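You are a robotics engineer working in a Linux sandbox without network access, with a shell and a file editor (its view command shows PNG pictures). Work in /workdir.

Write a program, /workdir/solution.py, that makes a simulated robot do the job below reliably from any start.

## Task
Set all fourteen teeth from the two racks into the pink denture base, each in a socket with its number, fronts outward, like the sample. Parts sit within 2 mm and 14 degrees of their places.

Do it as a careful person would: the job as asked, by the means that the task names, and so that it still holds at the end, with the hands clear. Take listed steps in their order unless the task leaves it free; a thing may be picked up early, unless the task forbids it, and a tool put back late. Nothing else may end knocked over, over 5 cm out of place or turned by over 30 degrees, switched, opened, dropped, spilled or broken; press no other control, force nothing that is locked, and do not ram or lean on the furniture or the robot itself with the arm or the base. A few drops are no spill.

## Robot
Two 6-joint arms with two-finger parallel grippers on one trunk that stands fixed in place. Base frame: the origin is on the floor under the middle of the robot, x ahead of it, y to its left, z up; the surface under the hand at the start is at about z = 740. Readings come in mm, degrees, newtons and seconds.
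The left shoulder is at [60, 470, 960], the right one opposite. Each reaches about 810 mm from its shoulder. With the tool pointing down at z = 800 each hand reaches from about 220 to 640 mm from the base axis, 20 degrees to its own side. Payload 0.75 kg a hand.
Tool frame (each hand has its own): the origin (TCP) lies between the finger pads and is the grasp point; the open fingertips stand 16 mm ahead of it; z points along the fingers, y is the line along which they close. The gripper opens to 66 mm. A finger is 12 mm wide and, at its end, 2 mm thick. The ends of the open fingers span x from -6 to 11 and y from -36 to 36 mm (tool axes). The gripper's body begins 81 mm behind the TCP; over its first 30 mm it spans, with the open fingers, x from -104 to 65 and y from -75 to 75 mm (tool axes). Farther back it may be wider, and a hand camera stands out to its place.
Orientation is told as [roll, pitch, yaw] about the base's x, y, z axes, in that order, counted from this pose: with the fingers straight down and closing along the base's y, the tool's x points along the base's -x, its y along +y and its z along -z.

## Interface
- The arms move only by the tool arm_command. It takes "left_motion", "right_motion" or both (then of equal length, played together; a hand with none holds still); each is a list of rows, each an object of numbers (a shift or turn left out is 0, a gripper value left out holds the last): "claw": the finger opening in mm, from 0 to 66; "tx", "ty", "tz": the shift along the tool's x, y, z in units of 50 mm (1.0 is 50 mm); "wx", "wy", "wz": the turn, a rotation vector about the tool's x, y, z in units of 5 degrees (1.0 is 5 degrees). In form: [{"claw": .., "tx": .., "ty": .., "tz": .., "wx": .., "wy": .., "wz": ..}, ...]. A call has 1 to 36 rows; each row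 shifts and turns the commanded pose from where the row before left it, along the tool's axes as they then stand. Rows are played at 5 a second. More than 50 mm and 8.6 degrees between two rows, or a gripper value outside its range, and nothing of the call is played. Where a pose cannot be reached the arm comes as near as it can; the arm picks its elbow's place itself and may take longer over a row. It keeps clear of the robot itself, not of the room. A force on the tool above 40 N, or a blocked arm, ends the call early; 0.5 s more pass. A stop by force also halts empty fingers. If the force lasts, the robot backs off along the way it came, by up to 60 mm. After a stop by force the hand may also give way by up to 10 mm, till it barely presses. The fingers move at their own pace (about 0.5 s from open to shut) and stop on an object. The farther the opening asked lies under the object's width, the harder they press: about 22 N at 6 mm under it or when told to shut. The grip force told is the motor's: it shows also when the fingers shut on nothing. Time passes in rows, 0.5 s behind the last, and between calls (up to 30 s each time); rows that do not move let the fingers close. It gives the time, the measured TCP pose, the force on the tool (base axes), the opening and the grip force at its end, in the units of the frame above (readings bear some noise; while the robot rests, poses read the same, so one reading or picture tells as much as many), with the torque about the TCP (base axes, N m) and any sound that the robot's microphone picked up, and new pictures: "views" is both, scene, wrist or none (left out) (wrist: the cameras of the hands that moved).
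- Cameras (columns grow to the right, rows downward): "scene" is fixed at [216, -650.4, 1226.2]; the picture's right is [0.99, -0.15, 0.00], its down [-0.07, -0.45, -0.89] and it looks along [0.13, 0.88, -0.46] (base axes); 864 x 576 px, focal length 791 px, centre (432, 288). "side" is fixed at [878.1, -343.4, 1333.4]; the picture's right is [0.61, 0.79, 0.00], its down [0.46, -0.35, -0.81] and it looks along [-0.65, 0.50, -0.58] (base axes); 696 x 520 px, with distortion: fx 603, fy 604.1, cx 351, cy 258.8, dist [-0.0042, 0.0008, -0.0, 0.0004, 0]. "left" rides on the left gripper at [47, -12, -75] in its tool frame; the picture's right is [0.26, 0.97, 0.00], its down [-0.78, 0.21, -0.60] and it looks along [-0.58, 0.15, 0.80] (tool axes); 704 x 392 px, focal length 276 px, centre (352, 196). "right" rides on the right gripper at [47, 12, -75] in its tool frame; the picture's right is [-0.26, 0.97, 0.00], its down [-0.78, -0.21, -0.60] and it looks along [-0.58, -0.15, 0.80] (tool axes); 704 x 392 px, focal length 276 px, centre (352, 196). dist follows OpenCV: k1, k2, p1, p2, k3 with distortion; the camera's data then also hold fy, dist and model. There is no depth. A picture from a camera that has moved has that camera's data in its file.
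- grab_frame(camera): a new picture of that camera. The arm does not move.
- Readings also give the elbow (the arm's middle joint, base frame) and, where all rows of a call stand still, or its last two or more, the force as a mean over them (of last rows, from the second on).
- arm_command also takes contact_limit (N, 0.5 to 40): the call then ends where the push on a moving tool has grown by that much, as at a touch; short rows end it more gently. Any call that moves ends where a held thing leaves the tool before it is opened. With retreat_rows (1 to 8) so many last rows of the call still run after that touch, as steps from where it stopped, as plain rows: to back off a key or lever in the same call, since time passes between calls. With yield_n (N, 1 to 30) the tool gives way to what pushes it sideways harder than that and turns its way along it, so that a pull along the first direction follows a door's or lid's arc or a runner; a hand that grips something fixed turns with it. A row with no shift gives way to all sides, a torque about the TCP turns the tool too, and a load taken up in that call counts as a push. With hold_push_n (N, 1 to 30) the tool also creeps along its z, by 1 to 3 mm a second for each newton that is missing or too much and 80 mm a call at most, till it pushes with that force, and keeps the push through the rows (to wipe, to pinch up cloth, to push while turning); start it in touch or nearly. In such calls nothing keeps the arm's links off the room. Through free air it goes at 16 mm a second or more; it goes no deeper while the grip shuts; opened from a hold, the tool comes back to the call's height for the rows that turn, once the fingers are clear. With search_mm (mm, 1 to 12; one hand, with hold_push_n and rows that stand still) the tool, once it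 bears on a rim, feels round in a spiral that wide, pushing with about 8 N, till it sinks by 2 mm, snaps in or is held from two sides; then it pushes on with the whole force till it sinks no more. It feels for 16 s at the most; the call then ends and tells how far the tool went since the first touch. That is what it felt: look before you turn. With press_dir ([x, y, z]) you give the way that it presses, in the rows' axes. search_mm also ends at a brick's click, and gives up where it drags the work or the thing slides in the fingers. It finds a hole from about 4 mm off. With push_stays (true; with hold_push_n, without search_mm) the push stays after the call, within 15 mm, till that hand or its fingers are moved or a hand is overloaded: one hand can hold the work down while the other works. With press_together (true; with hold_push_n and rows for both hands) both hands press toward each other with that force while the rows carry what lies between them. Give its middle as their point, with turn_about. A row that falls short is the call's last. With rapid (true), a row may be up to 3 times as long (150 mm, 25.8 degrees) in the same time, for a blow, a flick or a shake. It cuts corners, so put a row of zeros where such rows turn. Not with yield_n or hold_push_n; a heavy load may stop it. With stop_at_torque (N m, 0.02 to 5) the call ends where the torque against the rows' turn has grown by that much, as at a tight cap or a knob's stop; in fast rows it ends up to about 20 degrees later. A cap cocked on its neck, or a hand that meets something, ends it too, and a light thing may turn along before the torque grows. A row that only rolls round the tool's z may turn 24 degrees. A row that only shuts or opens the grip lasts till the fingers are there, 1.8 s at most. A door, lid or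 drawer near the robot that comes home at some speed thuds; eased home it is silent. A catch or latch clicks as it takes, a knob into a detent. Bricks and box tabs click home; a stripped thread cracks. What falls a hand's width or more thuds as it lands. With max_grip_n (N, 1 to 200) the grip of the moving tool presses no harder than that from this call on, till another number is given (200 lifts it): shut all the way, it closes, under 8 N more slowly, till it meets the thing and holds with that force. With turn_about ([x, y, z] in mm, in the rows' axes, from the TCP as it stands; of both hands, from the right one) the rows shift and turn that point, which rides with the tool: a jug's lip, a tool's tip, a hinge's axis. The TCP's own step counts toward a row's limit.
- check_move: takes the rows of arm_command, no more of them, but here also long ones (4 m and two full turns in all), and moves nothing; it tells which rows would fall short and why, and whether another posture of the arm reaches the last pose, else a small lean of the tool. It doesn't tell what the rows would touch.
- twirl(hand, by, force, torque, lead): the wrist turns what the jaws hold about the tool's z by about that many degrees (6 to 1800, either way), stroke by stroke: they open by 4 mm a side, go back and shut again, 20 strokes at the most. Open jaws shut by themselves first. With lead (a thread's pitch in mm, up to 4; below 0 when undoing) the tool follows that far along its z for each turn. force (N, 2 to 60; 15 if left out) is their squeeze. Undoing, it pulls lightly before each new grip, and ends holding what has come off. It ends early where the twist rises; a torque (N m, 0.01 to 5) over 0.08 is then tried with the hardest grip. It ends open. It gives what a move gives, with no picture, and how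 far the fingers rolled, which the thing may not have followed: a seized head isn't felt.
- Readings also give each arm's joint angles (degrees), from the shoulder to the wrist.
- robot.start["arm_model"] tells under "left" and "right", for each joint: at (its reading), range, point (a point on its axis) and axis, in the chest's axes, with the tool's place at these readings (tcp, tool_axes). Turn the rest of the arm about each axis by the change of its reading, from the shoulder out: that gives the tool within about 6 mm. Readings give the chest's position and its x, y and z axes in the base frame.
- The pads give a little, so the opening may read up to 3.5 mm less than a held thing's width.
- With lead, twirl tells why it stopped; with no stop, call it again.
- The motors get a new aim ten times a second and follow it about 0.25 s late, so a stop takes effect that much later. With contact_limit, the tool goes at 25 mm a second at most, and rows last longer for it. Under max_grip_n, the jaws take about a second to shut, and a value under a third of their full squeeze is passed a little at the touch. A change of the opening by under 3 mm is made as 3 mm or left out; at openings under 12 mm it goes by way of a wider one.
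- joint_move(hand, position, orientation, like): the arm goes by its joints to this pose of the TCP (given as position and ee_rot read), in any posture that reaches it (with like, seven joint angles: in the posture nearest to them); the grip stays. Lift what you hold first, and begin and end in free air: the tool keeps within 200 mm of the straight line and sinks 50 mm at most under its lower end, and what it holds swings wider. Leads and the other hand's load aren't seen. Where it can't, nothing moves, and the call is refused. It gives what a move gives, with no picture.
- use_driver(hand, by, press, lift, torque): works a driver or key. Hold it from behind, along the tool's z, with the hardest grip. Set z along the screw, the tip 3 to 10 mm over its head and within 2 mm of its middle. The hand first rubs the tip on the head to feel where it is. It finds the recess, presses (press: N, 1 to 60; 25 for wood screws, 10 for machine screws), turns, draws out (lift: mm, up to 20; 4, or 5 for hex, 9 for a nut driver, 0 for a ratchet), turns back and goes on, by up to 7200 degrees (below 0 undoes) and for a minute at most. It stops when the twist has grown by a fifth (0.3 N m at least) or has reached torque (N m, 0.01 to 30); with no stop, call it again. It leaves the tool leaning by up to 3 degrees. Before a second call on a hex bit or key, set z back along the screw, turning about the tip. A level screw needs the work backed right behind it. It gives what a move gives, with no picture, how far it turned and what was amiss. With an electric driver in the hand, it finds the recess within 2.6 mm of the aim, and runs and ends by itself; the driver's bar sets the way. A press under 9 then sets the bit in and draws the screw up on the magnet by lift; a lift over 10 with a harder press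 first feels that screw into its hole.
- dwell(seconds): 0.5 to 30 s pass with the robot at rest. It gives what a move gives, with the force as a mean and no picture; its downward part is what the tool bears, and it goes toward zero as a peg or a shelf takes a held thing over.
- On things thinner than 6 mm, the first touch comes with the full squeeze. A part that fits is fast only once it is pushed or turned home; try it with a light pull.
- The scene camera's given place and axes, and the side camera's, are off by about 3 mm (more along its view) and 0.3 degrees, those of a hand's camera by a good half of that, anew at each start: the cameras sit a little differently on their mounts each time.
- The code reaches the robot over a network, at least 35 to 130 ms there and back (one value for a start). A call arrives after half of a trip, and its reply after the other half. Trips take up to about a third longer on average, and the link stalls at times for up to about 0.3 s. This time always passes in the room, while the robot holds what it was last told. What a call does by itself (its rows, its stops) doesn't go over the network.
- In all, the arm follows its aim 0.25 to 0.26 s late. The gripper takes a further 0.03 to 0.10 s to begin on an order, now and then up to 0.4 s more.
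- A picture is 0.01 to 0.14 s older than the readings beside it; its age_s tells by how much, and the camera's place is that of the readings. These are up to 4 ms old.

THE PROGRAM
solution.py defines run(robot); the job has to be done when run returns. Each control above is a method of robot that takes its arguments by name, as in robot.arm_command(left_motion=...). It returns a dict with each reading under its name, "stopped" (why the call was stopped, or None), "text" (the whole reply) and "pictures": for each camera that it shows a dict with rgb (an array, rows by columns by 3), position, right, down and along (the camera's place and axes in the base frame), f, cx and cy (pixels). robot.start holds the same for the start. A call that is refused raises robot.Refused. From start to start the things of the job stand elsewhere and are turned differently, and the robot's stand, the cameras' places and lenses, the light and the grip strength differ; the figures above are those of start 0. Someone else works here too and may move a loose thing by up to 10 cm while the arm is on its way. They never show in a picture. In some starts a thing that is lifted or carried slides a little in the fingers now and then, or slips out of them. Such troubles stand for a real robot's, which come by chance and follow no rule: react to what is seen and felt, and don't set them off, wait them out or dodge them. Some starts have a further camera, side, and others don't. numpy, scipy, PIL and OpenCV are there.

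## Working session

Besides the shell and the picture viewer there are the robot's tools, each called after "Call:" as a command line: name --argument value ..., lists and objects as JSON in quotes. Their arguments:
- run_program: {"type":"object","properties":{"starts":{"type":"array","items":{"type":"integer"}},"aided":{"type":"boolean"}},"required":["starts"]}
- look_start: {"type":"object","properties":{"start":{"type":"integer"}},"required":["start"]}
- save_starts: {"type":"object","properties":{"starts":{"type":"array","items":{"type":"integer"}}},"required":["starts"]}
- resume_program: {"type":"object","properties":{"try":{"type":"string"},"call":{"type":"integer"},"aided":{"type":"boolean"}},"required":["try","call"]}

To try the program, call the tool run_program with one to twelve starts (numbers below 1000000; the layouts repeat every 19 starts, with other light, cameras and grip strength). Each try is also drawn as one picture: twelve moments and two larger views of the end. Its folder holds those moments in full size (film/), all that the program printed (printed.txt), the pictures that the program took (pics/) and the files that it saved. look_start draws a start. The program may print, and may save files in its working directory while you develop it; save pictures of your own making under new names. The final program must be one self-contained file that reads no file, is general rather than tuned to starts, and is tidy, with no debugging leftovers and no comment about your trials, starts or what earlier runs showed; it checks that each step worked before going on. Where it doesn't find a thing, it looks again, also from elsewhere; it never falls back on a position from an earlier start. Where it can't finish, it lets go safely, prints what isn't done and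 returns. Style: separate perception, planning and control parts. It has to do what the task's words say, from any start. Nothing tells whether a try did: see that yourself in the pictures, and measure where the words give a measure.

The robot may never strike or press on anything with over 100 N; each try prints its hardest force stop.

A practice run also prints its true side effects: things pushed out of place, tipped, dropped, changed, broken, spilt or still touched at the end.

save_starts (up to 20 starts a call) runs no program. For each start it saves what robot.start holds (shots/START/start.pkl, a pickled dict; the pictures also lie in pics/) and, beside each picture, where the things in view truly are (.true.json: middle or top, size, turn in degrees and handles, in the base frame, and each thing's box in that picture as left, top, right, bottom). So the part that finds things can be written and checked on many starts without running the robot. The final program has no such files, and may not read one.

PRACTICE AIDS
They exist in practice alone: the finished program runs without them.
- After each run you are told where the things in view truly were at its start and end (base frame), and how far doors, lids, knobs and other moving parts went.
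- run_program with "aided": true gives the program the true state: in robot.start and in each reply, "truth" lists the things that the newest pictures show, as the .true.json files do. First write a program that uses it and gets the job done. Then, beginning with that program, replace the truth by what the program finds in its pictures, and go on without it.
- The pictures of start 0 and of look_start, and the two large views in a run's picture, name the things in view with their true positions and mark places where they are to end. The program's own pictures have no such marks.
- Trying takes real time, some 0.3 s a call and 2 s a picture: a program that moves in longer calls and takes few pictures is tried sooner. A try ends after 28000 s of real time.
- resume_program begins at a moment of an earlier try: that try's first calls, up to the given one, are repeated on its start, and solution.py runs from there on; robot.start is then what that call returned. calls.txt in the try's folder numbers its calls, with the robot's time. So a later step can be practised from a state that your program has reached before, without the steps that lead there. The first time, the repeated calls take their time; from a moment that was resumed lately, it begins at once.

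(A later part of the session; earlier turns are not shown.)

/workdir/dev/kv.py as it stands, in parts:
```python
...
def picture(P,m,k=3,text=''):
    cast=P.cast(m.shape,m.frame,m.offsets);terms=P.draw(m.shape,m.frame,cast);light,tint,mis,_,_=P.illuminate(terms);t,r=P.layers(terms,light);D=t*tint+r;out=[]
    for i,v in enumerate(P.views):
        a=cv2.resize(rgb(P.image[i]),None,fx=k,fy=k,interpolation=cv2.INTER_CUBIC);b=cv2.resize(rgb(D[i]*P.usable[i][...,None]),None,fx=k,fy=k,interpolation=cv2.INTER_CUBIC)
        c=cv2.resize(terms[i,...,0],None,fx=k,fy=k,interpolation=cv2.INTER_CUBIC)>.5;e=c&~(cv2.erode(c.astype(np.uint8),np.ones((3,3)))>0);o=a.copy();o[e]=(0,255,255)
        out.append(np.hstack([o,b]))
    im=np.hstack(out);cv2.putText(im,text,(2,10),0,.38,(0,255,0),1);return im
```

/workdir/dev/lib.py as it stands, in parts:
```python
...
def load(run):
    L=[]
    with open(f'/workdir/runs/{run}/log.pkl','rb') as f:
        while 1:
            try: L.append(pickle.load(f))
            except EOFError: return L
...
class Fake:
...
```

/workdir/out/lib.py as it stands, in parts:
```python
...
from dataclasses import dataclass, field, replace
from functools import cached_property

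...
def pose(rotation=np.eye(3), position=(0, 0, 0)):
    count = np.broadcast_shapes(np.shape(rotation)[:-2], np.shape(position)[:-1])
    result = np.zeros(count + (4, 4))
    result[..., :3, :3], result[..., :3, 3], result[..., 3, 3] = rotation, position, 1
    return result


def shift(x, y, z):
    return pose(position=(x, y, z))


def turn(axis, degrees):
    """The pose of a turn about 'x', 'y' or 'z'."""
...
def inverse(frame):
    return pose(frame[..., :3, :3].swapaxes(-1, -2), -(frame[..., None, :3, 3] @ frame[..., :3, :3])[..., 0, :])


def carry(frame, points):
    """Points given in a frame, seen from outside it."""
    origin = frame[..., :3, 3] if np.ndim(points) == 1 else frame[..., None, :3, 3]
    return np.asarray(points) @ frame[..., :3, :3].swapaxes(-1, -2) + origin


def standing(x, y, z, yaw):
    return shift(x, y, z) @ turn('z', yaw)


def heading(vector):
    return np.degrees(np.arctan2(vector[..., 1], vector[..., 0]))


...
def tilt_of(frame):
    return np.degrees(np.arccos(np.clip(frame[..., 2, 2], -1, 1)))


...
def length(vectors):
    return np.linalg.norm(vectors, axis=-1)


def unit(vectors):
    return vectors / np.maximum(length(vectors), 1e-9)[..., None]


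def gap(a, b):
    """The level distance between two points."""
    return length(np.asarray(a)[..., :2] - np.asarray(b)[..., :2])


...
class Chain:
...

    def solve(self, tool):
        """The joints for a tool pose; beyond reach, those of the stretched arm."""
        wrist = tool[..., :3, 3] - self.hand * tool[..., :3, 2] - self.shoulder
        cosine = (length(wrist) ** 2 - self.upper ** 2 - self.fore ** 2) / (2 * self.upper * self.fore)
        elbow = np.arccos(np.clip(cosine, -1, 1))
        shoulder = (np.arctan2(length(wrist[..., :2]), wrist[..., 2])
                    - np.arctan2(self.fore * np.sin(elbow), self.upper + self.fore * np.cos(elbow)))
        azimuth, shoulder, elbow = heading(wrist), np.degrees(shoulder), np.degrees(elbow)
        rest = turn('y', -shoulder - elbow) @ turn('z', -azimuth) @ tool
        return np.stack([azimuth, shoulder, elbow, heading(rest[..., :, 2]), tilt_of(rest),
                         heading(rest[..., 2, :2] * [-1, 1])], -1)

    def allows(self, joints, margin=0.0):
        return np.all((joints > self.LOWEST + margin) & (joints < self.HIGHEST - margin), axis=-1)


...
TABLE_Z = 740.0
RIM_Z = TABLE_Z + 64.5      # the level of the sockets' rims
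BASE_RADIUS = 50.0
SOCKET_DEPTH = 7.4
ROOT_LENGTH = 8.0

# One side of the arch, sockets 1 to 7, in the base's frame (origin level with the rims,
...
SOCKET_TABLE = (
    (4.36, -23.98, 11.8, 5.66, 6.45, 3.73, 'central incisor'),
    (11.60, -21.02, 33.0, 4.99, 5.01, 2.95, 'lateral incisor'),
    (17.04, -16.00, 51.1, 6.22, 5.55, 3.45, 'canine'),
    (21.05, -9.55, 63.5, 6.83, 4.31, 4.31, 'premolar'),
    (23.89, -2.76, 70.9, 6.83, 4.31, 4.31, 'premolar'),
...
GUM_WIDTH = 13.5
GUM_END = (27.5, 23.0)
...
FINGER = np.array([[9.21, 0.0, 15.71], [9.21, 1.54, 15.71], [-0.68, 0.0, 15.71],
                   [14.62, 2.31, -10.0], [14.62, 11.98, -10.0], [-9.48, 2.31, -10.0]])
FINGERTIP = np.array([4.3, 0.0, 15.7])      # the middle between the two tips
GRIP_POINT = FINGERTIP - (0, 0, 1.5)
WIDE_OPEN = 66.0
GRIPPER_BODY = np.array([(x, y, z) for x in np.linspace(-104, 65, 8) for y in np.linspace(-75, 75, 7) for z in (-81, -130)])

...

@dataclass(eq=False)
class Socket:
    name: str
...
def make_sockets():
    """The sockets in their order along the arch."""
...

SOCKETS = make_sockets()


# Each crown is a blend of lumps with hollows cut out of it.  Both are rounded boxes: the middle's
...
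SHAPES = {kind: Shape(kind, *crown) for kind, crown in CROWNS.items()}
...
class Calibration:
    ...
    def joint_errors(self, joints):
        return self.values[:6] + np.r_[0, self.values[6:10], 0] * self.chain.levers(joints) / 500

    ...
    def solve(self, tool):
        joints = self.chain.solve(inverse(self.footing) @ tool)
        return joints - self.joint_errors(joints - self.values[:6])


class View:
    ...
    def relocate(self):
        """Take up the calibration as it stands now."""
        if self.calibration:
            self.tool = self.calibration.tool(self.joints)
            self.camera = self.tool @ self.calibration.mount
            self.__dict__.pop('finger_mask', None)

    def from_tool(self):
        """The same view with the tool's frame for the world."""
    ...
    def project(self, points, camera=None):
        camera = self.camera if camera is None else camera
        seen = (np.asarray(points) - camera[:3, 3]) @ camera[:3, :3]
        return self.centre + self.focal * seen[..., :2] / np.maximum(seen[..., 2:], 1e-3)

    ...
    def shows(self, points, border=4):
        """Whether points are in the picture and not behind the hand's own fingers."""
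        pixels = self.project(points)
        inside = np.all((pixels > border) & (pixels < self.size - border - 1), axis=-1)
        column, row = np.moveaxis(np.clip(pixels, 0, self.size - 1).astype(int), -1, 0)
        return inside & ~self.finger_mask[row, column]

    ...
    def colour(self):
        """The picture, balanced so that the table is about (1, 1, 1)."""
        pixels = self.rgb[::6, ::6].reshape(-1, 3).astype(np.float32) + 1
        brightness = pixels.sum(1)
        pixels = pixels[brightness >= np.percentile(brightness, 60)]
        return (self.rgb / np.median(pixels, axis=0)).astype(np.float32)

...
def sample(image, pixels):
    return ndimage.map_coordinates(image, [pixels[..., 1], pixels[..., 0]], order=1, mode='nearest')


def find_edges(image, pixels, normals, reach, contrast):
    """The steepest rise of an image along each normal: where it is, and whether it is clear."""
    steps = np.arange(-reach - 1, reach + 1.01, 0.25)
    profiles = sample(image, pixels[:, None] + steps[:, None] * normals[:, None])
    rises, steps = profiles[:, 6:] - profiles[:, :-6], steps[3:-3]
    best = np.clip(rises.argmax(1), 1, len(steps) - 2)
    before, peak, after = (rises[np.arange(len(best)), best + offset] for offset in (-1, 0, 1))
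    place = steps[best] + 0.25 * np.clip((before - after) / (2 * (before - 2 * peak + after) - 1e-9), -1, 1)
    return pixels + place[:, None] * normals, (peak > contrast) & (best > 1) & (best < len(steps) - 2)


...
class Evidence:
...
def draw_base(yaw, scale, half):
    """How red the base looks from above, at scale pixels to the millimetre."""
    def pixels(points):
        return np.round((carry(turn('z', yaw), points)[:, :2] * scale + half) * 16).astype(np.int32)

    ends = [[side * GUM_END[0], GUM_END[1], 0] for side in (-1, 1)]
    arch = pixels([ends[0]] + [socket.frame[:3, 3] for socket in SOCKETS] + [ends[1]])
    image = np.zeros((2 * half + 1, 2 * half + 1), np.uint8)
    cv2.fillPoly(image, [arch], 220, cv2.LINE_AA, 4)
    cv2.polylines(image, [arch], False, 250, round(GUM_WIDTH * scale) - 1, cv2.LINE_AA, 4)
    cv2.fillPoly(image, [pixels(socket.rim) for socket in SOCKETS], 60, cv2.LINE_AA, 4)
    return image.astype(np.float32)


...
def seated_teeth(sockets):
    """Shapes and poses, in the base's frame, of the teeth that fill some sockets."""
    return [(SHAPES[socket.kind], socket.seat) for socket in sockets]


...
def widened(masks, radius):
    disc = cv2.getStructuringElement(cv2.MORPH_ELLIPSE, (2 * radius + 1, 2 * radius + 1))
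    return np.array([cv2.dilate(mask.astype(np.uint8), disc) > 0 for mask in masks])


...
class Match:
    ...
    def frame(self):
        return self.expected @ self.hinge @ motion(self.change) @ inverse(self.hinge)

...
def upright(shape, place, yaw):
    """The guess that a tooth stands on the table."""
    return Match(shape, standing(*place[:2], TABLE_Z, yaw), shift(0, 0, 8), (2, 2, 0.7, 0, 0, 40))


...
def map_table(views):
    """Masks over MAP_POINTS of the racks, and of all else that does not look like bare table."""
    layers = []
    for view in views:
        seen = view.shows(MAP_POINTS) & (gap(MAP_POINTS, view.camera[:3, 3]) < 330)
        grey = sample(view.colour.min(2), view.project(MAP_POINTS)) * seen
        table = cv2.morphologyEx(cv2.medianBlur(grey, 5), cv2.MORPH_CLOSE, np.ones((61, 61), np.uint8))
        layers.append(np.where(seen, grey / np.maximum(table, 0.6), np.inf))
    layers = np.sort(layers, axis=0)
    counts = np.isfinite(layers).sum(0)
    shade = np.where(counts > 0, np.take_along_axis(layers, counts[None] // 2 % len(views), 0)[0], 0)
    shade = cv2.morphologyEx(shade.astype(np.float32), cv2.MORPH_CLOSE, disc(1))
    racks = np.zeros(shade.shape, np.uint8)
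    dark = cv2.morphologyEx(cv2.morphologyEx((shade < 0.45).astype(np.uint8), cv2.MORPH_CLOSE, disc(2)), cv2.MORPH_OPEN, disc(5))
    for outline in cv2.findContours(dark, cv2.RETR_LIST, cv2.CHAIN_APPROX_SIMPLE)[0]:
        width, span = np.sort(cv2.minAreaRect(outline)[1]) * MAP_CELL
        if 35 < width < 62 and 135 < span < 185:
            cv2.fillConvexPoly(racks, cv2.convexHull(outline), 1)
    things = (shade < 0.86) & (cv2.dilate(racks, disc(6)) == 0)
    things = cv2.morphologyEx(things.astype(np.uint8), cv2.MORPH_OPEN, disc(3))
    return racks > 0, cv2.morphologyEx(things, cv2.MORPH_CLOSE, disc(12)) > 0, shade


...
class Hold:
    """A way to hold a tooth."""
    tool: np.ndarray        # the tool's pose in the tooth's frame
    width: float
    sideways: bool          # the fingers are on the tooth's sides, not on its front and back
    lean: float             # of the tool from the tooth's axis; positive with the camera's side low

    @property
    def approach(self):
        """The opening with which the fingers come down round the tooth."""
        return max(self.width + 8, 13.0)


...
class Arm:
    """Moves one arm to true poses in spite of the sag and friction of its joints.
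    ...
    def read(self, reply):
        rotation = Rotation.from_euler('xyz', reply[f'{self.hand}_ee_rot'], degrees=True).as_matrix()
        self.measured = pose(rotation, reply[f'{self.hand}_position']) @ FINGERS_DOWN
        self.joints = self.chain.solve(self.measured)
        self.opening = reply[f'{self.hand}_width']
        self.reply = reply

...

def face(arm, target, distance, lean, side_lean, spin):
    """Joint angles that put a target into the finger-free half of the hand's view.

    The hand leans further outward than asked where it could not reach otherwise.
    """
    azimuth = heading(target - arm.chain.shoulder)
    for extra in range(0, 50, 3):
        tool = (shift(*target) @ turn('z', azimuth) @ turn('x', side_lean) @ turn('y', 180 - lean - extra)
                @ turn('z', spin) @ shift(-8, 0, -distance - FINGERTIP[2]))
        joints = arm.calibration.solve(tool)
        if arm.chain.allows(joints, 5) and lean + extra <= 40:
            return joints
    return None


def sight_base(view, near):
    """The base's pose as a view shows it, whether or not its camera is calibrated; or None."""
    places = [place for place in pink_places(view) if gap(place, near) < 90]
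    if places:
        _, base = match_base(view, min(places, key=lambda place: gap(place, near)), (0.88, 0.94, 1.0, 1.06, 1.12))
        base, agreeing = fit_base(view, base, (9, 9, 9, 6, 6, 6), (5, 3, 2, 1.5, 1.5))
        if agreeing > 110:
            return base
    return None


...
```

View /workdir/out/a.png

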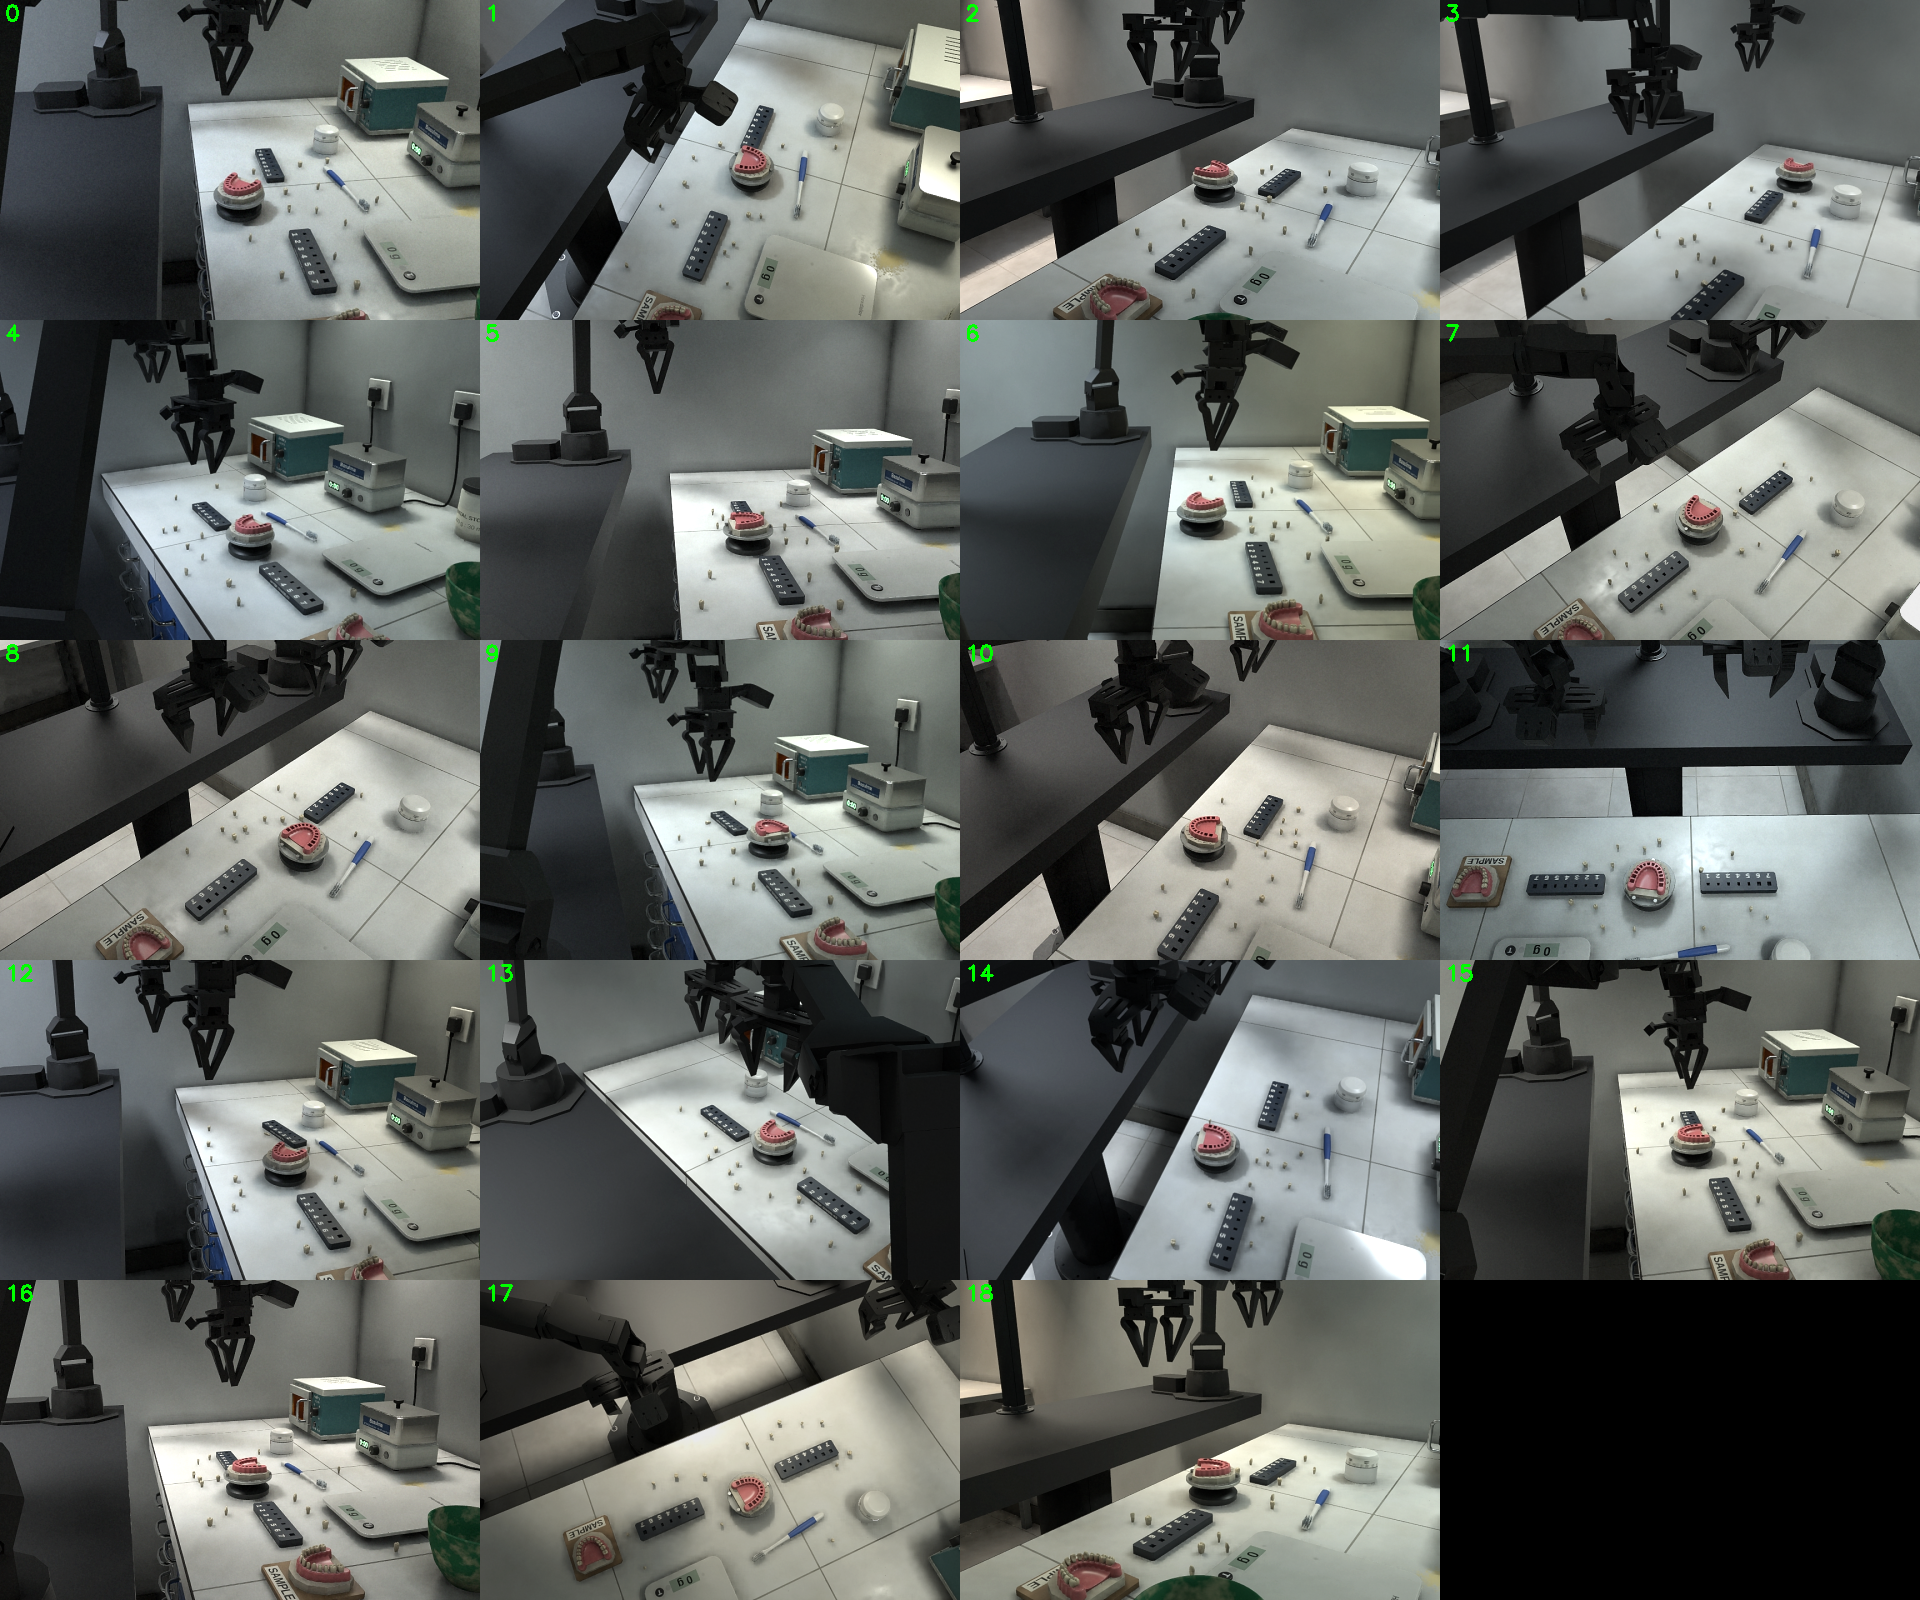

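```bash
cd /workdir; python3 - <<'E'
s=open('src/b_parts.py').read()
a=s.index('GRIPPER_BODY =');b=s.index('@dataclass(eq=False)\nclass Socket')
s=s[:a]+'''PAD_GIVE = 1.2      # by how much the opening reads less than a held tooth's width


def finger_corners(opening, side):
    return (FINGER + [0, opening / 2, 0]) * [1, side, 1]


def outline_fingers():
    """Points all over the outside of the shut fingers, and the side that each is on."""
    heights = np.array([15.7, 13, 10, 6, 0, -10, -20, -35, -50, -65, -81])
    sections = [np.interp(-heights, (-15.7, 10, 20, 81), limits) for limits in
                ((-0.7, -9.5, -16, -36), (9.2, 14.6, 23, 42), (0, 2.3, 3, 8), (1.5, 12, 20, 42))]
    rows = np.array([(x, side * y, z, 0, side, 0) for z, low, high, inner, outer in zip(heights, *sections)
                     for x in np.linspace(low, high, 7) for y in (inner, outer) for side in (1, -1)])
    return rows[:, :3], rows[:, 3:]


FINGER_POINTS, FINGER_SIDES = outline_fingers()
BODY_POINTS = np.array([(x, y, z) for x in np.linspace(-104, 65, 8) for y in np.linspace(-75, 75, 7) for z in (-81, -130)])


def finger_points(opening):
    return FINGER_POINTS + np.asarray(opening)[..., None, None] / 2 * FINGER_SIDES


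'''+s[b:]
s=s.replace('''SOCKETS = make_sockets()
''','''SOCKETS = make_sockets()
GUM_LINE = np.array([(-GUM_END[0], GUM_END[1], 0), *(socket.frame[:3, 3] for socket in SOCKETS), (*GUM_END, 0)])
''')
s=s.replace("BASE_RADIUS = 50.0\n","BASE_RADIUS = 50.0\nPALATE_DEPTH = 9.5          # below the rims; the plate round the gum is lower still\nRACK_Z = TABLE_Z + 13\n")
open('src/b_parts.py','w').write(s)

s=open('src/d_base.py').read()
s=s.replace('''    ends = [[side * GUM_END[0], GUM_END[1], 0] for side in (-1, 1)]
    arch = pixels([ends[0]] + [socket.frame[:3, 3] for socket in SOCKETS] + [ends[1]])
''','''    arch = pixels(GUM_LINE)
''')
open('src/d_base.py','w').write(s)

s=open('src/g_table.py').read()
s=s.replace("(shade < 0.45).astype(np.uint8), cv2.MORPH_CLOSE, disc(2)), cv2.MORPH_OPEN, disc(5))","(shade < 0.55).astype(np.uint8), cv2.MORPH_CLOSE, disc(3)), cv2.MORPH_OPEN, disc(6))").replace("35 < width < 62 and 135 < span < 185","35 < width < 68 and 130 < span < 200")
open('src/g_table.py','w').write(s)

s=open('src/c_view.py').read()
s=s.replace('''    def solve(self, tool):
        joints = self.chain.solve(inverse(self.footing) @ tool)
        return joints - self.joint_errors(joints - self.values[:6])
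''','''    def solve(self, tool, rough=False):
        joints = self.chain.solve(inverse(self.footing) @ tool)
        return joints - (self.values[:6] if rough else self.joint_errors(joints - self.values[:6]))
''')
s=s.replace('''            self.__dict__.pop('finger_mask', None)

''','''            self.forget()

    def forget(self):
        """Free the images that were derived from the picture."""
        for name in ('finger_mask', 'colour', 'redness', 'pink', 'yellowness'):
            self.__dict__.pop(name, None)

''')
open('src/c_view.py','w').write(s)
E
cat > src/g_table.py <<'E'
# ======================================================================================
# Perception: what stands on the table
# ======================================================================================

MAP_CELL = 2.0
MAP_CORNER = np.array([60.0, -560.0, TABLE_Z])
MAP_POINTS = MAP_CORNER + MAP_CELL * np.indices((420, 560, 1))[..., 0].transpose(1, 2, 0)


def map_cells(points):
    cells = np.clip((points[..., :2] - MAP_CORNER[:2]) / MAP_CELL + 0.5, 0, np.subtract(MAP_POINTS.shape[:2], 1))
    return tuple(np.moveaxis(cells.astype(int), -1, 0))


def shade_map(views):
    """How bright each of MAP_POINTS is in most views, as a share of the table round it; 0 if unseen."""
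    layers = []
    for view in views:
        seen = view.shows(MAP_POINTS) & (gap(MAP_POINTS, view.camera[:3, 3]) < 330)
        grey = sample(view.colour.min(2), view.project(MAP_POINTS)) * seen
        table = cv2.morphologyEx(cv2.medianBlur(grey, 5), cv2.MORPH_CLOSE, np.ones((61, 61), np.uint8))
        layers.append(np.where(seen, grey / np.maximum(table, 0.6), np.inf))
        view.forget()
    middle = np.isfinite(layers).sum(0, keepdims=True) // 2
    return np.nan_to_num(np.take_along_axis(np.sort(layers, axis=0), middle, 0)[0], posinf=0).astype(np.float32)


def map_table(views):
    """Masks over MAP_POINTS of the racks, and of all else that does not look like bare table."""
    shade = closed(shade_map(views), 1)
    racks = np.zeros(shade.shape, np.uint8)
    for outline in cv2.findContours(opened(closed(shade < 0.55, 3), 6), cv2.RETR_LIST, cv2.CHAIN_APPROX_SIMPLE)[0]:
        width, span = np.sort(cv2.minAreaRect(outline)[1]) * MAP_CELL
        if 35 < width < 68 and 130 < span < 200:
            cv2.fillConvexPoly(racks, cv2.convexHull(outline), 1)
    return racks > 0, closed(opened((shade < 0.86) & (grown(racks, 6) == 0), 3), 12) > 0


E
python3 - <<'E'
s=open('/workdir/src/c_view.py').read()
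s=s.replace('''def find_edges(''','''def morphed(operation, image, radius):
    disc = cv2.getStructuringElement(cv2.MORPH_ELLIPSE, (2 * radius + 1, 2 * radius + 1))
    return cv2.morphologyEx(image.astype(np.uint8) if image.dtype == bool else image, operation, disc)


grown, opened, closed = (partial(morphed, operation) for operation in (cv2.MORPH_DILATE, cv2.MORPH_OPEN, cv2.MORPH_CLOSE))


def find_edges(''')
open('/workdir/src/c_view.py','w').write(s)
s=open('/workdir/src/a_head.py').read()
s=s.replace("import cached_property","import cached_property, partial")
open('/workdir/src/a_head.py','w').write(s)
s=open('/workdir/src/f_fit.py').read()
s=s.replace('''    disc = cv2.getStructuringElement(cv2.MORPH_ELLIPSE, (2 * radius + 1, 2 * radius + 1))
    return np.array([cv2.dilate(mask.astype(np.uint8), disc) > 0 for mask in masks])''','''    return np.array([grown(mask, radius) > 0 for mask in masks])''')
open('/workdir/src/f_fit.py','w').write(s)
E
cat > src/k_plan.py <<'E'
# ======================================================================================
# Planning: where the gripper has room
# ======================================================================================

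CLUTTER_Z = TABLE_Z + 62    # other things near the work are no higher than this
DECK = (195.0, 845.0)       # the robot's own deck: how far it reaches in x, and its height
RELEASE = 5.0               # by how much the fingers open to let go of a tooth in a socket


class Arch:
    """The heights of the base and of its teeth, in its own frame."""

    CELL, HALF = 0.5, 110

    def __init__(self):
        points = (np.indices((2 * self.HALF + 1, 2 * self.HALF + 1)).transpose(1, 2, 0) - self.HALF) * self.CELL
        gum = np.zeros(points.shape[:2], np.uint8)
        cv2.polylines(gum, [np.transpose(self.cells(GUM_LINE)[::-1]).astype(np.int32)], False, 1, round(GUM_WIDTH / self.CELL))
        self.bare = np.where(gum, 0, np.where(length(points) < BASE_RADIUS + 2, -PALATE_DEPTH, -np.inf))
        crowns = np.full((len(SOCKETS), *gum.shape), -99, np.float32)
        for crown, (shape, seat) in zip(crowns, seated_teeth(SOCKETS)):
            surface = carry(seat, shape.surface)
            np.maximum.at(crown, self.cells(surface), surface[:, 2])
            crown[:] = grown(crown, 1)
        self.crowns, self.owners = np.maximum(crowns.max(0), self.bare), crowns.argmax(0)

    def cells(self, points):
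        cells = np.clip(points[..., :2] / self.CELL + self.HALF + 0.5, 0, 2 * self.HALF)
        return tuple(np.moveaxis(cells.astype(int), -1, 0))

    def heights(self, points, filled):
        cells, there = self.cells(points), np.array([socket in filled for socket in SOCKETS])
        return np.where(there[self.owners[cells]], self.crowns[cells], self.bare[cells])


ARCH = Arch()


class Bench:
    """What is known about the table and the work on it."""

    def __init__(self, base, racks, things):
        self.base = base
        self.filled = []        # the sockets that hold their teeth
        self.loose = []         # matches of the teeth that stand or lie about
        self.places = []        # where teeth have stood, so that one can stand there again
        self.failures = []      # tool poses in which a tooth could not be taken
        self.racks, self.things = racks, things

    def free_places(self, tooth):
        """Where a tooth can be put down, and what speaks against each place."""
        places = np.reshape([place for place in self.places if gap(place, self.base[:3, 3]) > BASE_RADIUS + 25 and all(
            gap(place, other.middle) > 22 for other in self.loose if other is not tooth)], (-1, 3))
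        room = ndimage.distance_transform_edt(~(self.racks | opened(self.things, 5).astype(bool)))[map_cells(places)]
        return places, np.maximum(35 - room * MAP_CELL, 0) / 8


class Ground:
    """Maps of how high things stand round a tooth: as far as is known, and as is to be feared.

    Each map has a second, widened form for the sparse points of the gripper's body.
    """

    def __init__(self, bench, tooth=None):
        self.bench = bench
        known = np.where(MAP_POINTS[..., 0] < DECK[0], DECK[1], np.where(bench.racks, RACK_Z, TABLE_Z)).astype(np.float32)
        for other in bench.loose:
            if other is not tooth:
                surface = carry(other.frame, other.shape.surface)
                np.maximum.at(known, map_cells(surface), surface[:, 2])
        away = np.ones(known.shape, np.uint8)
        away[map_cells(np.array(bench.places + [other.middle for other in bench.loose] + [MAP_CORNER]))] = 0
        away = cv2.distanceTransform(away, cv2.DIST_L2, 3) * MAP_CELL
        feared = np.minimum(np.where(bench.things, CLUTTER_Z, TABLE_Z + 18), TABLE_Z + 1.5 * np.maximum(away - 18, 0))
        base = np.where(gap(MAP_POINTS, bench.base[:3, 3]) < BASE_RADIUS, RIM_Z + 11, known).astype(np.float32)
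        self.known = grown(known, 1), grown(base, 7) + 4
        self.feared = feared, grown(feared.astype(np.float32), 7) + 4

    def clearances(self, tools, openings):
        """How far the gripper stays above what is known, and above what is feared."""
        fingers, body = carry(tools, finger_points(openings)), carry(tools, BODY_POINTS)
        cells = map_cells(fingers), map_cells(body)
        known, feared = ([heights[own] for heights, own in zip(maps, cells)] for maps in (self.known, self.feared))
        near = gap(fingers, self.bench.base[:3, 3]) < BASE_RADIUS + 3
        arch = RIM_Z + ARCH.heights(carry(inverse(self.bench.base), fingers[near]), self.bench.filled)
        known[0][near] = np.maximum(known[0][near], arch)
        return [np.minimum((fingers[..., 2] - low).min(-1), (body[..., 2] - high).min(-1)) for low, high in (known, feared)]


def strain(arms, tools):
    """For each arm, how awkward some tool poses are; infinite where they cannot be taken up."""
    costs = []
    for arm in arms:
        joints = arm.calibration.solve(tools, rough=True)
        cost = (np.maximum(45 - joints[..., 2], 0) ** 2 + np.maximum(30 - joints[..., 4], 0) ** 2) / 100
        costs.append(np.where(arm.chain.allows(joints, 4), cost, np.inf))
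    return np.array(costs)


def viewpoints(arm, target, ground):
    """Joint angles for close looks at a place, each from as new a side as possible."""
    mount, distances = arm.calibration.mount, np.arange(110.0, 210, 6)
    leans, yaws = (grid.ravel() for grid in np.meshgrid((8, 30, 42), np.arange(0, 360, 20)))
    turns = (turn('z', yaws + heading(target - arm.chain.shoulder)) @ turn('y', 180 - leans))[:, :3, :3]
    rays = turns @ mount[:3, :3] @ unit(np.array([0, -0.5, 1]))
    tools = pose(turns[:, None], (target - turns @ mount[:3, 3])[:, None] - distances[:, None] * rays[:, None])
    fits = (ground.clearances(tools, 40)[0] > 8) & (carry(tools, FINGERTIP)[..., 2] > CLUTTER_Z + 3)
    fits &= carry(tools, BODY_POINTS)[..., 2].min(-1) > CLUTTER_Z + 3
    tools = tools[np.arange(len(tools)), fits.argmax(1)]
    usable = fits.any(1) & (strain([arm], tools)[0] < np.inf)
    merits = np.where(usable, -distances[fits.argmax(1)] - 2 * np.abs(leans - 30) / 3, -np.inf)
    joints, novelty = arm.calibration.solve(tools), np.full(len(rays), 0.8)
    for _ in range(usable.sum()):
        best = np.argmax(merits + 200 * novelty - 0.15 * np.abs(joints - arm.joints).max(1))
        merits[best], novelty = -np.inf, np.minimum(novelty, length(rays - rays[best]))
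        yield joints[best]


def face(arm, target, distance, lean, side_lean, spin, beside=0):
    """Joint angles that put a target into the finger-free half of the hand's view; or None.

    The hand leans further outward than asked where it could not reach otherwise.
    """
    azimuth = heading(target - arm.chain.shoulder)
    for lean in range(lean, 41, 3):
        tool = (shift(*target) @ turn('z', azimuth) @ turn('x', side_lean) @ turn('y', 180 - lean)
                @ turn('z', spin) @ shift(-8, beside, -distance - FINGERTIP[2]))
        joints = arm.calibration.solve(tool)
        if arm.chain.allows(joints, 5):
            return joints
    return None


# ======================================================================================
# Planning: how to hold a tooth and where to take it
# ======================================================================================

# How far up a standing tooth the fingers take it: on its front and back, and on its sides.
GRIP_HEIGHTS = {'central incisor': (10.2, 13.6), 'lateral incisor': (10.2, 13.4), 'canine': (10.5, 12.5),
                'premolar': (11.7, 11.7), 'molar': (11.7, 11.7)}
LEANS = (-45, -35, -25, -16, -8, 0, 8, 16, 25, 35, 45)


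@dataclass(eq=False)
class Hold:
    """A way to hold a tooth, or a stack of such ways."""
    shape: Shape
    tool: np.ndarray        # the tool's pose in the tooth's frame
    width: np.ndarray

    def __getitem__(self, index):
        return Hold(self.shape, self.tool[index], self.width[index])

    def __add__(self, other):
        return Hold(self.shape, np.concatenate([self.tool, other.tool]), np.r_[self.width, other.width])

    @property
    def approach(self):
        """The opening with which the fingers come down round the tooth."""
        return np.maximum(self.width + 8, 13.0)

    @property
    def lean(self):
        """Of the tool from the tooth's axis; positive where the camera looks at the tooth's side."""
        return np.degrees(np.arctan2(-self.tool[..., 2, 0], -self.tool[..., 2, 2]))

    @property
    def cost(self):
        """The camera cannot see the root along the axis, and front teeth roll when held front to back."""
        blind, rolling = np.abs(self.lean + 25) < 21, (self.shape.period == 360) & (np.abs(self.tool[..., 1, 1]) > 0.5)
        return np.abs(self.lean - 8) / 15 + 3.0 * blind + 2.0 * rolling + 4.0 * (blind & rolling)


def centred(shape, tools):
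    """Holds with some tool poses shifted so that the tooth is midway between the fingers."""
    points = carry(inverse(tools), shape.surface[::3])
    across = np.where(points[..., 2] < FINGERTIP[2], points[..., 1], np.nan)
    low, high = np.nanmin(across, -1), np.nanmax(across, -1)
    return Hold(shape, tools @ pose(position=np.outer(low + high, (0, 0.5, 0))), high - low)


def standing_holds(shape):
    return centred(shape, np.array([
        standing(0, 0, GRIP_HEIGHTS[shape.kind][yaw // 90 % 2], yaw) @ turn('y', 180 - lean) @ shift(*-GRIP_POINT)
        for yaw in range(0, 360, 90) for lean in LEANS]))


STANDING_HOLDS = {kind: standing_holds(shape) for kind, shape in SHAPES.items()}


def holds_of(tooth):
    """The ways to hold a tooth.  For a lying one, these include level pinches down at what it lies on."""
    holds = STANDING_HOLDS[tooth.shape.kind]
    if tilt_of(tooth.frame) < 45:
        return holds
    crown, floor = carry(tooth.frame, (0, 0, 13)), carry(tooth.frame, tooth.shape.surface)[:, 2].min()
    corner = standing(*crown[:2], max(floor, TABLE_Z) + 0.3, heading(-tooth.frame[:3, 2]))
    tools = [corner @ turn('y', 180 - slope) @ shift(-4.9 * min(slope / 20, 1), 0, 0) @ turn('z', spin) @ shift(*-FINGERTIP)
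             for slope in (0, 12, 22, 30, 36, 42) for spin in (0, 180)]
    return holds + centred(tooth.shape, inverse(tooth.frame) @ np.array(tools))


def room_to_sink(hold, mouth, filled):
    """How deep a root can enter a socket, with its mouth at a pose in the base's frame, before the fingers touch."""
    tools = mouth @ hold.tool
    points = np.concatenate([carry(tools, finger_points(hold.width - PAD_GIVE + play)) for play in (0, RELEASE)], -2)
    return (points[..., 2] - ARCH.heights(points, filled)).min(-1)


def mouths_of(socket):
    """The poses of a tooth about to enter a socket: two where it looks the same both ways round."""
    return socket.frame @ turn('z', np.arange(0, 360, SHAPES[socket.kind].period))


@dataclass(eq=False)
class Move:
    """An arm takes a tooth with a hold, to bring it to a socket in the end."""
    tooth: Match
    socket: Socket
    arm: object
    hold: Hold


class Planner:
    """Chooses the cheapest ways for the teeth.  Costs are arrays over the arms, the holds and the poses."""

    DETOUR = 9.0        # the cost of putting a tooth down to take it anew

    def __init__(self, arms, bench):
        self.arms, self.bench = arms, bench

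    def table_costs(self, holds, frames, ground):
        """Of taking a tooth, or of putting it down, in some poses."""
        tools = frames @ holds.tool[:, None]
        costs = strain(self.arms, tools) + strain(self.arms, shift(0, 0, 45) @ tools) / 2
        crowding, possible = np.zeros(costs.shape[1:]), np.argwhere(costs.min(0) < np.inf)
        for part in np.array_split(possible, len(possible) // 1000 + 1):
            known, feared = ground.clearances(tools[tuple(part.T)], holds.approach[part[:, 0]])
            crowding[tuple(part.T)] = np.where(known < -4, np.inf, 5 * np.maximum(-known, 0) + np.maximum(-feared, 0) / 4)
        for failure in self.bench.failures:
            crowding += 6 * ((length(tools[..., :3, 3] - failure[:3, 3]) < 10)
                             & ((tools[..., :3, :3] * failure[:3, :3]).sum((-1, -2)) > 2.9))
        return costs + crowding

    def reach_costs(self, holds, socket, ground):
        """Of bringing a tooth to each of a socket's mouths."""
        tools = self.bench.base @ mouths_of(socket) @ holds.tool[:, None]
        body = carry(tools, BODY_POINTS)
        known, feared = ((body[..., 2] - 6 - maps[1][map_cells(body)]).min(-1) for maps in (ground.known, ground.feared))
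        return (2 * strain(self.arms, tools) + strain(self.arms, shift(0, 0, 20) @ tools) / 2 + holds.cost[:, None]
                + np.where(known < -6, np.inf, np.maximum(-feared, 0) / 4))

    @staticmethod
    def sinking_costs(holds, socket, filled):
        """Of the want of room at each of a socket's mouths."""
        room = np.stack([room_to_sink(holds, mouth, filled) for mouth in mouths_of(socket)], -1)
        return np.where(room < 1.5, np.inf, 2 * np.maximum(4.5 - room, 0) ** 2)

    def socket_costs(self, holds, socket, ground):
        return self.reach_costs(holds, socket, ground) + self.sinking_costs(holds, socket, self.bench.filled)

    def rests(self, tooth, holds, socket, ground):
        """Poses in which a tooth can be put down on its way, and the cost of the whole way through each."""
        places, doubts = self.bench.free_places(tooth)
        attitudes = [np.eye(4)]
        if tilt_of(tooth.frame) >= 45:
            floor = carry(tooth.frame, tooth.shape.surface)[:, 2].min()
            attitudes.append(shift(*-tooth.middle[:2], -floor) @ tooth.frame)
        turns = turn('z', np.arange(0, 360, 15))[:, None] @ np.array(attitudes)
        frames = (pose(position=places)[:, None, None] @ turns).reshape(-1, 4, 4)
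        table = self.table_costs(holds, frames, ground)
        onward = direct = self.socket_costs(holds, socket, ground).min(-1)
        for _ in range(3):
            after = (table + onward[..., None]).min((0, 1))
            after = np.mean([np.roll(after.reshape(len(places), -1, len(attitudes)), way, 1) for way in (-1, 0, 0, 1)], 0)
            costs = table + holds.cost[:, None] + self.DETOUR + (after + doubts[:, None, None]).ravel()
            onward = np.minimum(direct, costs.min(-1, initial=np.inf))
        return frames, costs

    def next_socket(self):
        """Share out the loose teeth; the pair that least hinders the others comes first."""
        bench = self.bench
        empty = [socket for socket in SOCKETS if socket not in bench.filled]
        options = {}
        for tooth in bench.loose:
            holds, ground = holds_of(tooth), Ground(bench, tooth)
            taking = np.minimum(self.table_costs(holds, tooth.frame[None], ground), self.DETOUR + 2)
            options.update({(tooth, socket): (holds, (taking + self.reach_costs(holds, socket, ground)).min(0))
                            for socket in empty if socket.kind == tooth.shape.kind})

        def cost(tooth, socket, filled):
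            if (tooth, socket) not in options:
                return 1e6
            holds, costs = options[tooth, socket]
            return min((costs + self.sinking_costs(holds, socket, filled)).min(), 100)

        table = np.array([[cost(tooth, socket, bench.filled) for socket in empty] for tooth in bench.loose])
        pairs = {(bench.loose[row], empty[column]): table[row, column]
                 for row, column in zip(*linear_sum_assignment(table)) if table[row, column] < 1e6}

        def hindrance(pair):
            return pairs[pair] / 50 + sum(cost(tooth, socket, bench.filled + [pair[1]]) - before
                                          for (tooth, socket), before in pairs.items()
                                          if abs(SOCKETS.index(socket) - SOCKETS.index(pair[1])) == 1)

        return sorted(pairs, key=hindrance)

    def next_move(self):
        """How to take the next tooth; None if no loose tooth can be brought to a socket."""
        for tooth, socket in self.next_socket():
            holds, ground = holds_of(tooth), Ground(self.bench, tooth)
            taking = self.table_costs(holds, tooth.frame[None], ground)[..., 0]
            onward = self.socket_costs(holds, socket, ground).min(-1)
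            if (taking + onward).min() > taking.min() + self.DETOUR:
                onward = np.minimum(onward, self.rests(tooth, holds, socket, ground)[1].min(-1, initial=np.inf))
            costs = taking + onward
            if costs.min() < np.inf:
                arm, hold = np.unravel_index(costs.argmin(), costs.shape)
                return Move(tooth, socket, self.arms[arm], holds[hold])
        return None

    def destination(self, move, direct=True):
        """For a tooth in the hand: the mouth to bring it to and None, or None and a pose on the table."""
        arm, ground = self.arms.index(move.arm), Ground(self.bench, move.tooth)
        holds = move.hold[None] + holds_of(move.tooth)
        straight = self.socket_costs(holds[:1], move.socket, ground)[arm, 0] + (0 if direct else np.inf)
        if straight.min() > self.DETOUR + 3:
            frames, costs = self.rests(move.tooth, holds, move.socket, ground)
            if costs[arm, 0].min(initial=np.inf) + 3 < straight.min():
                return None, frames[costs[arm, 0].argmin()]
        return mouths_of(move.socket)[straight.argmin()] if straight.min() < np.inf else None, None


E
python3 - <<'E'
s=open('/workdir/src/n_survey.py').read()
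a=s.index('def face(');b=s.index('def sight_base')
s=s[:a]+s[b:]
open('/workdir/src/n_survey.py','w').write(s)
E
cat > dev/g3.py <<'E'
exec(open('/workdir/dev/lib.py').read())
LAY=pickle.load(open('out/lay.pkl','rb'))
def lying_frame(t):
    sh=SHAPES[t['name']];f=turn('z',t['yaw'])@turn('x',t['tilt']);f[:3,3]=t['centre']-f[:3,2]*8;f[2,3]+=740-carry(f,sh.surface)[:,2].min();return f
for lay in eval(sys.argv[1]):
    st=pickle.load(open(f'shots/{lay}/start.pkl','rb'));arms=[Arm(Fake(st),h) for h in('left','right')];T=LAY[lay];b=next(t for t in T if 'base' in t['name'])
    z=np.zeros(MAP_POINTS.shape[:2],bool);bench=Bench(standing(*b['centre'][:2],RIM_Z,b['yaw']),z,z)
    for t in T:
        if t['name'] in SHAPES:
            m=upright(SHAPES[t['name']],t['centre'],t['yaw'])
            if t['tilt']>5: m.expected=lying_frame(t)
            else: bench.places.append(m.frame[:3,3])
            bench.loose.append(m)
    P=Planner(arms,bench);out=[];t0=time.time();reg=0
    for step in range(30):
        if not bench.loose: break
        mv=P.next_move()
        if mv is None: out.append('STUCK %s'%[(m.shape.kind,m.middle.round()) for m in bench.loose]);break
        mouth,rest=P.destination(mv);side='s' if abs(mv.hold.tool[1,1])<.5 else 'f'
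        if mouth is not None:
            out.append('%s%s:%s%s%+.0f/%.0f'%(mv.socket.name[0],mv.socket.name[2].upper(),mv.arm.hand[0],side,mv.hold.lean,min(room_to_sink(mv.hold,mouth,bench.filled),9)));bench.filled.append(mv.socket);bench.loose.remove(mv.tooth)
        elif rest is not None:
            out.append('[%s %s%s%+.0f%s]'%(mv.socket.name[0],mv.arm.hand[0],side,mv.hold.lean,' lay' if tilt_of(rest)>45 else ''));mv.tooth.expected=rest;reg+=1
        else: out.append('NONE');break
    print(lay,'reg',reg,'%.0fs'%(time.time()-t0),' '.join(out),flush=True)
E
dev/build.sh t2; export OMP_NUM_THREADS=1 OPENBLAS_NUM_THREADS=1; (python3 dev/g3.py "range(0,19,2)" > out/g3a.txt 2>&1 &); python3 dev/g3.py "range(1,19,2)"; sleep 15; cat out/g3a.txt
```

```text
1 reg 2 5s 6R:lf+8/9 7R:lf+16/8 7L:lf+8/9 2L:ls+0/9 3L:rf+35/6 4L:rf+45/7 5L:lf+16/5 6L:rf+45/4 [1 rs+25] 1L:lf+8/4 4R:lf+8/9 2R:rs+45/9 3R:ls+8/2 [1 rs+8] 1R:lf+8/4
3 reg 5 7s 7L:ls+8/9 6R:lf+25/8 5R:lf-35/6 4R:lf+25/6 [2 rs+8] 2R:ls+25/9 [3 rs+8] 3R:lf+35/5 1L:ls+45/9 1R:lf+8/4 [2 rs+35] 2L:lf+8/5 5L:ls+16/9 6L:lf+8/9 [3 rs+16] 3L:lf+16/5 [4 ls+45] 4L:lf+8/4 STUCK [('molar', array([536.00, -130.00, 744.00]))]
5 reg 1 4s 7R:ls+8/9 7L:rf+8/9 1R:rs+25/9 2R:lf+16/6 3R:lf+16/7 4R:lf+16/9 [1 lf+16] 1L:rf+35/6 5L:rs+16/9 6L:rf+45/4 6R:lf+16/7 3L:ls+25/9 4L:rf+8/4 STUCK [('lateral incisor', array([566.00, -3.00, 748.00])), ('premolar', array([524.00, 1.00, 748.00]))]
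7 reg 0 4s 7L:ls+8/9 7R:lf+8/9 6R:lf+25/6 5R:rf+25/5 5L:rs+16/9 6L:lf+8/9 2R:ls+8/9 3R:rf+16/5 4R:rf+25/6 1R:lf+8/4 2L:rs+16/9 3L:lf+8/6 4L:lf+8/4 1L:rs+16/3
9 reg 1 4s 7L:lf+45/7 6L:lf+35/8 7R:ls+69/5 1L:ls+35/9 2L:lf+16/4 [1 rs+8] 1R:lf+35/6 4L:rs+45/7 3L:lf+35/5 5L:lf+25/3 5R:ls+25/8 6R:rf+35/4 3R:rf+35/6 4R:lf-25/6
11 reg 1 5s 5L:ls+16/9 7L:lf+45/7 6L:lf+25/7 4L:rf+25/6 2L:ls+16/9 3L:lf+25/3 2R:rs+25/9 1L:rf+25/6 3R:lf+16/5 7R:rs+25/8 5R:rs+35/8 4R:lf+25/6 [6 rf+8] 6R:lf+25/7 STUCK [('central incisor', array([564.00, -10.00, 748.00]))]
13 reg 2 5s 7L:lf+8/9 6R:rs+35/8 7R:lf+16/8 5L:lf+8/9 6L:lf+8/9 5R:lf+25/5 4L:lf+8/4 [2 rs+35] 2L:ls+8/9 3L:lf+35/5 1R:ls+8/9 1L:lf+16/5 4R:lf+8/4 2R:lf+8/5 [3 rs+8] 3R:lf+25/3
15 reg 0 4s 7L:lf+8/9 7R:rf+45/7 5L:ls+8/9 6L:lf+8/9 5R:rs+25/8 6R:lf+8/9 2R:ls+8/9 3R:lf+16/5 4R:lf+0/4 1R:lf+8/4 4L:rf+35/7 2L:ls+16/9 3L:ls+8/2 STUCK [('central incisor', array([514.00, 17.00, 748.00]))]
17 reg 2 5s 7L:lf+45/7 5L:ls+45/7 6L:lf+35/6 [3 rs+16] 3L:lf+25/7 4L:lf+25/6 7R:ls+25/8 [1 rs+8] 1L:ls+35/9 6R:lf+25/8 4R:ls+16/9 5R:lf+16/3 2R:ls+16/9 3R:ls+16/2 STUCK [('central incisor', array([577.00, -2.00, 748.00]))]
0 reg 0 3s 7L:lf+8/9 7R:lf+8/9 5L:lf+8/9 6L:lf+8/9 5R:rf+16/9 6R:rf+16/9 3L:ls+35/8 4L:lf+8/4 1L:ls+8/9 2L:rf+35/4 2R:rs+8/9 3R:lf+8/6 4R:lf+16/4 1R:lf+8/4
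2 reg 3 5s 7R:lf+8/9 7L:ls+8/9 5R:ls+16/9 6R:lf+8/9 5L:rf+16/9 6L:lf+8/9 [2 rs+35] 2L:ls+16/9 3L:rf+16/7 4L:lf+8/4 1L:rf+16/4 2R:rs+25/9 [3 rf+25] 3R:lf+16/7 4R:lf+8/4 [1 rf+45] 1R:lf+8/4
4 reg 1 4s 6R:rs+25/8 7R:rf+25/6 5R:lf+35/6 4R:lf+35/7 2R:rs+16/9 3R:lf+35/5 7L:ls+16/9 1R:lf+16/5 2L:ls+8/9 1L:rf+16/5 5L:ls+16/9 6L:lf+45/4 3L:rf+35/5 [4 ls+8] 4L:rf+25/6
6 reg 1 4s 7L:lf+16/9 5L:lf+16/9 6L:lf+8/9 7R:ls+8/9 5R:rf+16/9 6R:lf+8/9 4R:lf+8/4 2R:rs+8/9 [3 rs+35] 3R:rf+35/5 1L:ls+8/9 1R:lf+8/4 2L:lf+8/5 3L:lf+8/6 4L:lf+8/4
8 reg 0 3s 6L:lf+25/8 7L:lf+35/5 5L:lf+25/5 7R:ls+16/9 2R:ls+8/9 1L:rs+35/9 1R:lf+16/4 3R:rf+25/7 6R:lf+16/9 5R:lf+16/4 4R:rf+25/3 3L:rs+35/8 4L:lf+16/4 2L:lf+25/3
10 reg 0 3s 7R:rf+35/8 7L:lf+8/9 5R:ls+16/9 6R:rf+16/9 5L:ls+8/9 6L:lf+16/9 2L:ls+8/9 3L:lf+8/6 4L:rf+16/4 1L:lf+8/4 2R:rs+25/9 3R:rf+25/6 1R:ls+8/3 STUCK [('premolar', array([557.00, 19.00, 748.00]))]
12 reg 2 6s 5R:rf+35/8 7R:rf+35/8 6R:rf-25/6 [3 rs+8] 3L:rf+35/6 4R:rf+35/7 2R:rs+35/9 3R:rf+45/5 1R:lf+25/6 2L:rf+35/5 7L:ls+16/9 5L:ls+16/9 [6 lf+8] 6L:rf+35/6 STUCK [('central incisor', array([537.00, 223.00, 744.00])), ('premolar', array([606.00, -30.00, 748.00]))]
14 reg 1 4s 7R:lf+8/9 7L:rf+8/9 1R:rs+16/9 2L:ls+16/9 [1 lf+16] 1L:lf+16/5 2R:lf+16/6 6R:lf+8/9 4R:ls+25/8 3L:rf+16/7 5R:rf+25/3 3R:ls+16/2 5L:rs+45/7 4L:rf+8/4 STUCK [('molar', array([530.00, 25.00, 748.00]))]
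16 reg 3 6s 7L:lf+8/9 5L:lf+8/9 6L:lf+8/9 4L:lf+8/4 2L:ls+8/9 3L:lf+35/5 1L:lf+8/4 2R:ls+8/9 1R:lf+8/4 7R:lf+16/9 5R:rs+25/8 [6 rf+8] 6R:lf+8/9 [3 rf+35] 3R:lf+8/6 [4 rf+8] 4R:lf+8/4
18 reg 0 3s 7R:lf+8/9 5L:rf+8/9 7L:rf+8/9 6L:rf+8/9 5R:lf+8/9 6R:lf+8/9 4L:lf+25/6 2L:rf+16/7 3L:lf+35/5 1R:rs+16/9 1L:lf+16/5 2R:lf+8/5 3R:rf+25/7 4R:lf+8/4
```

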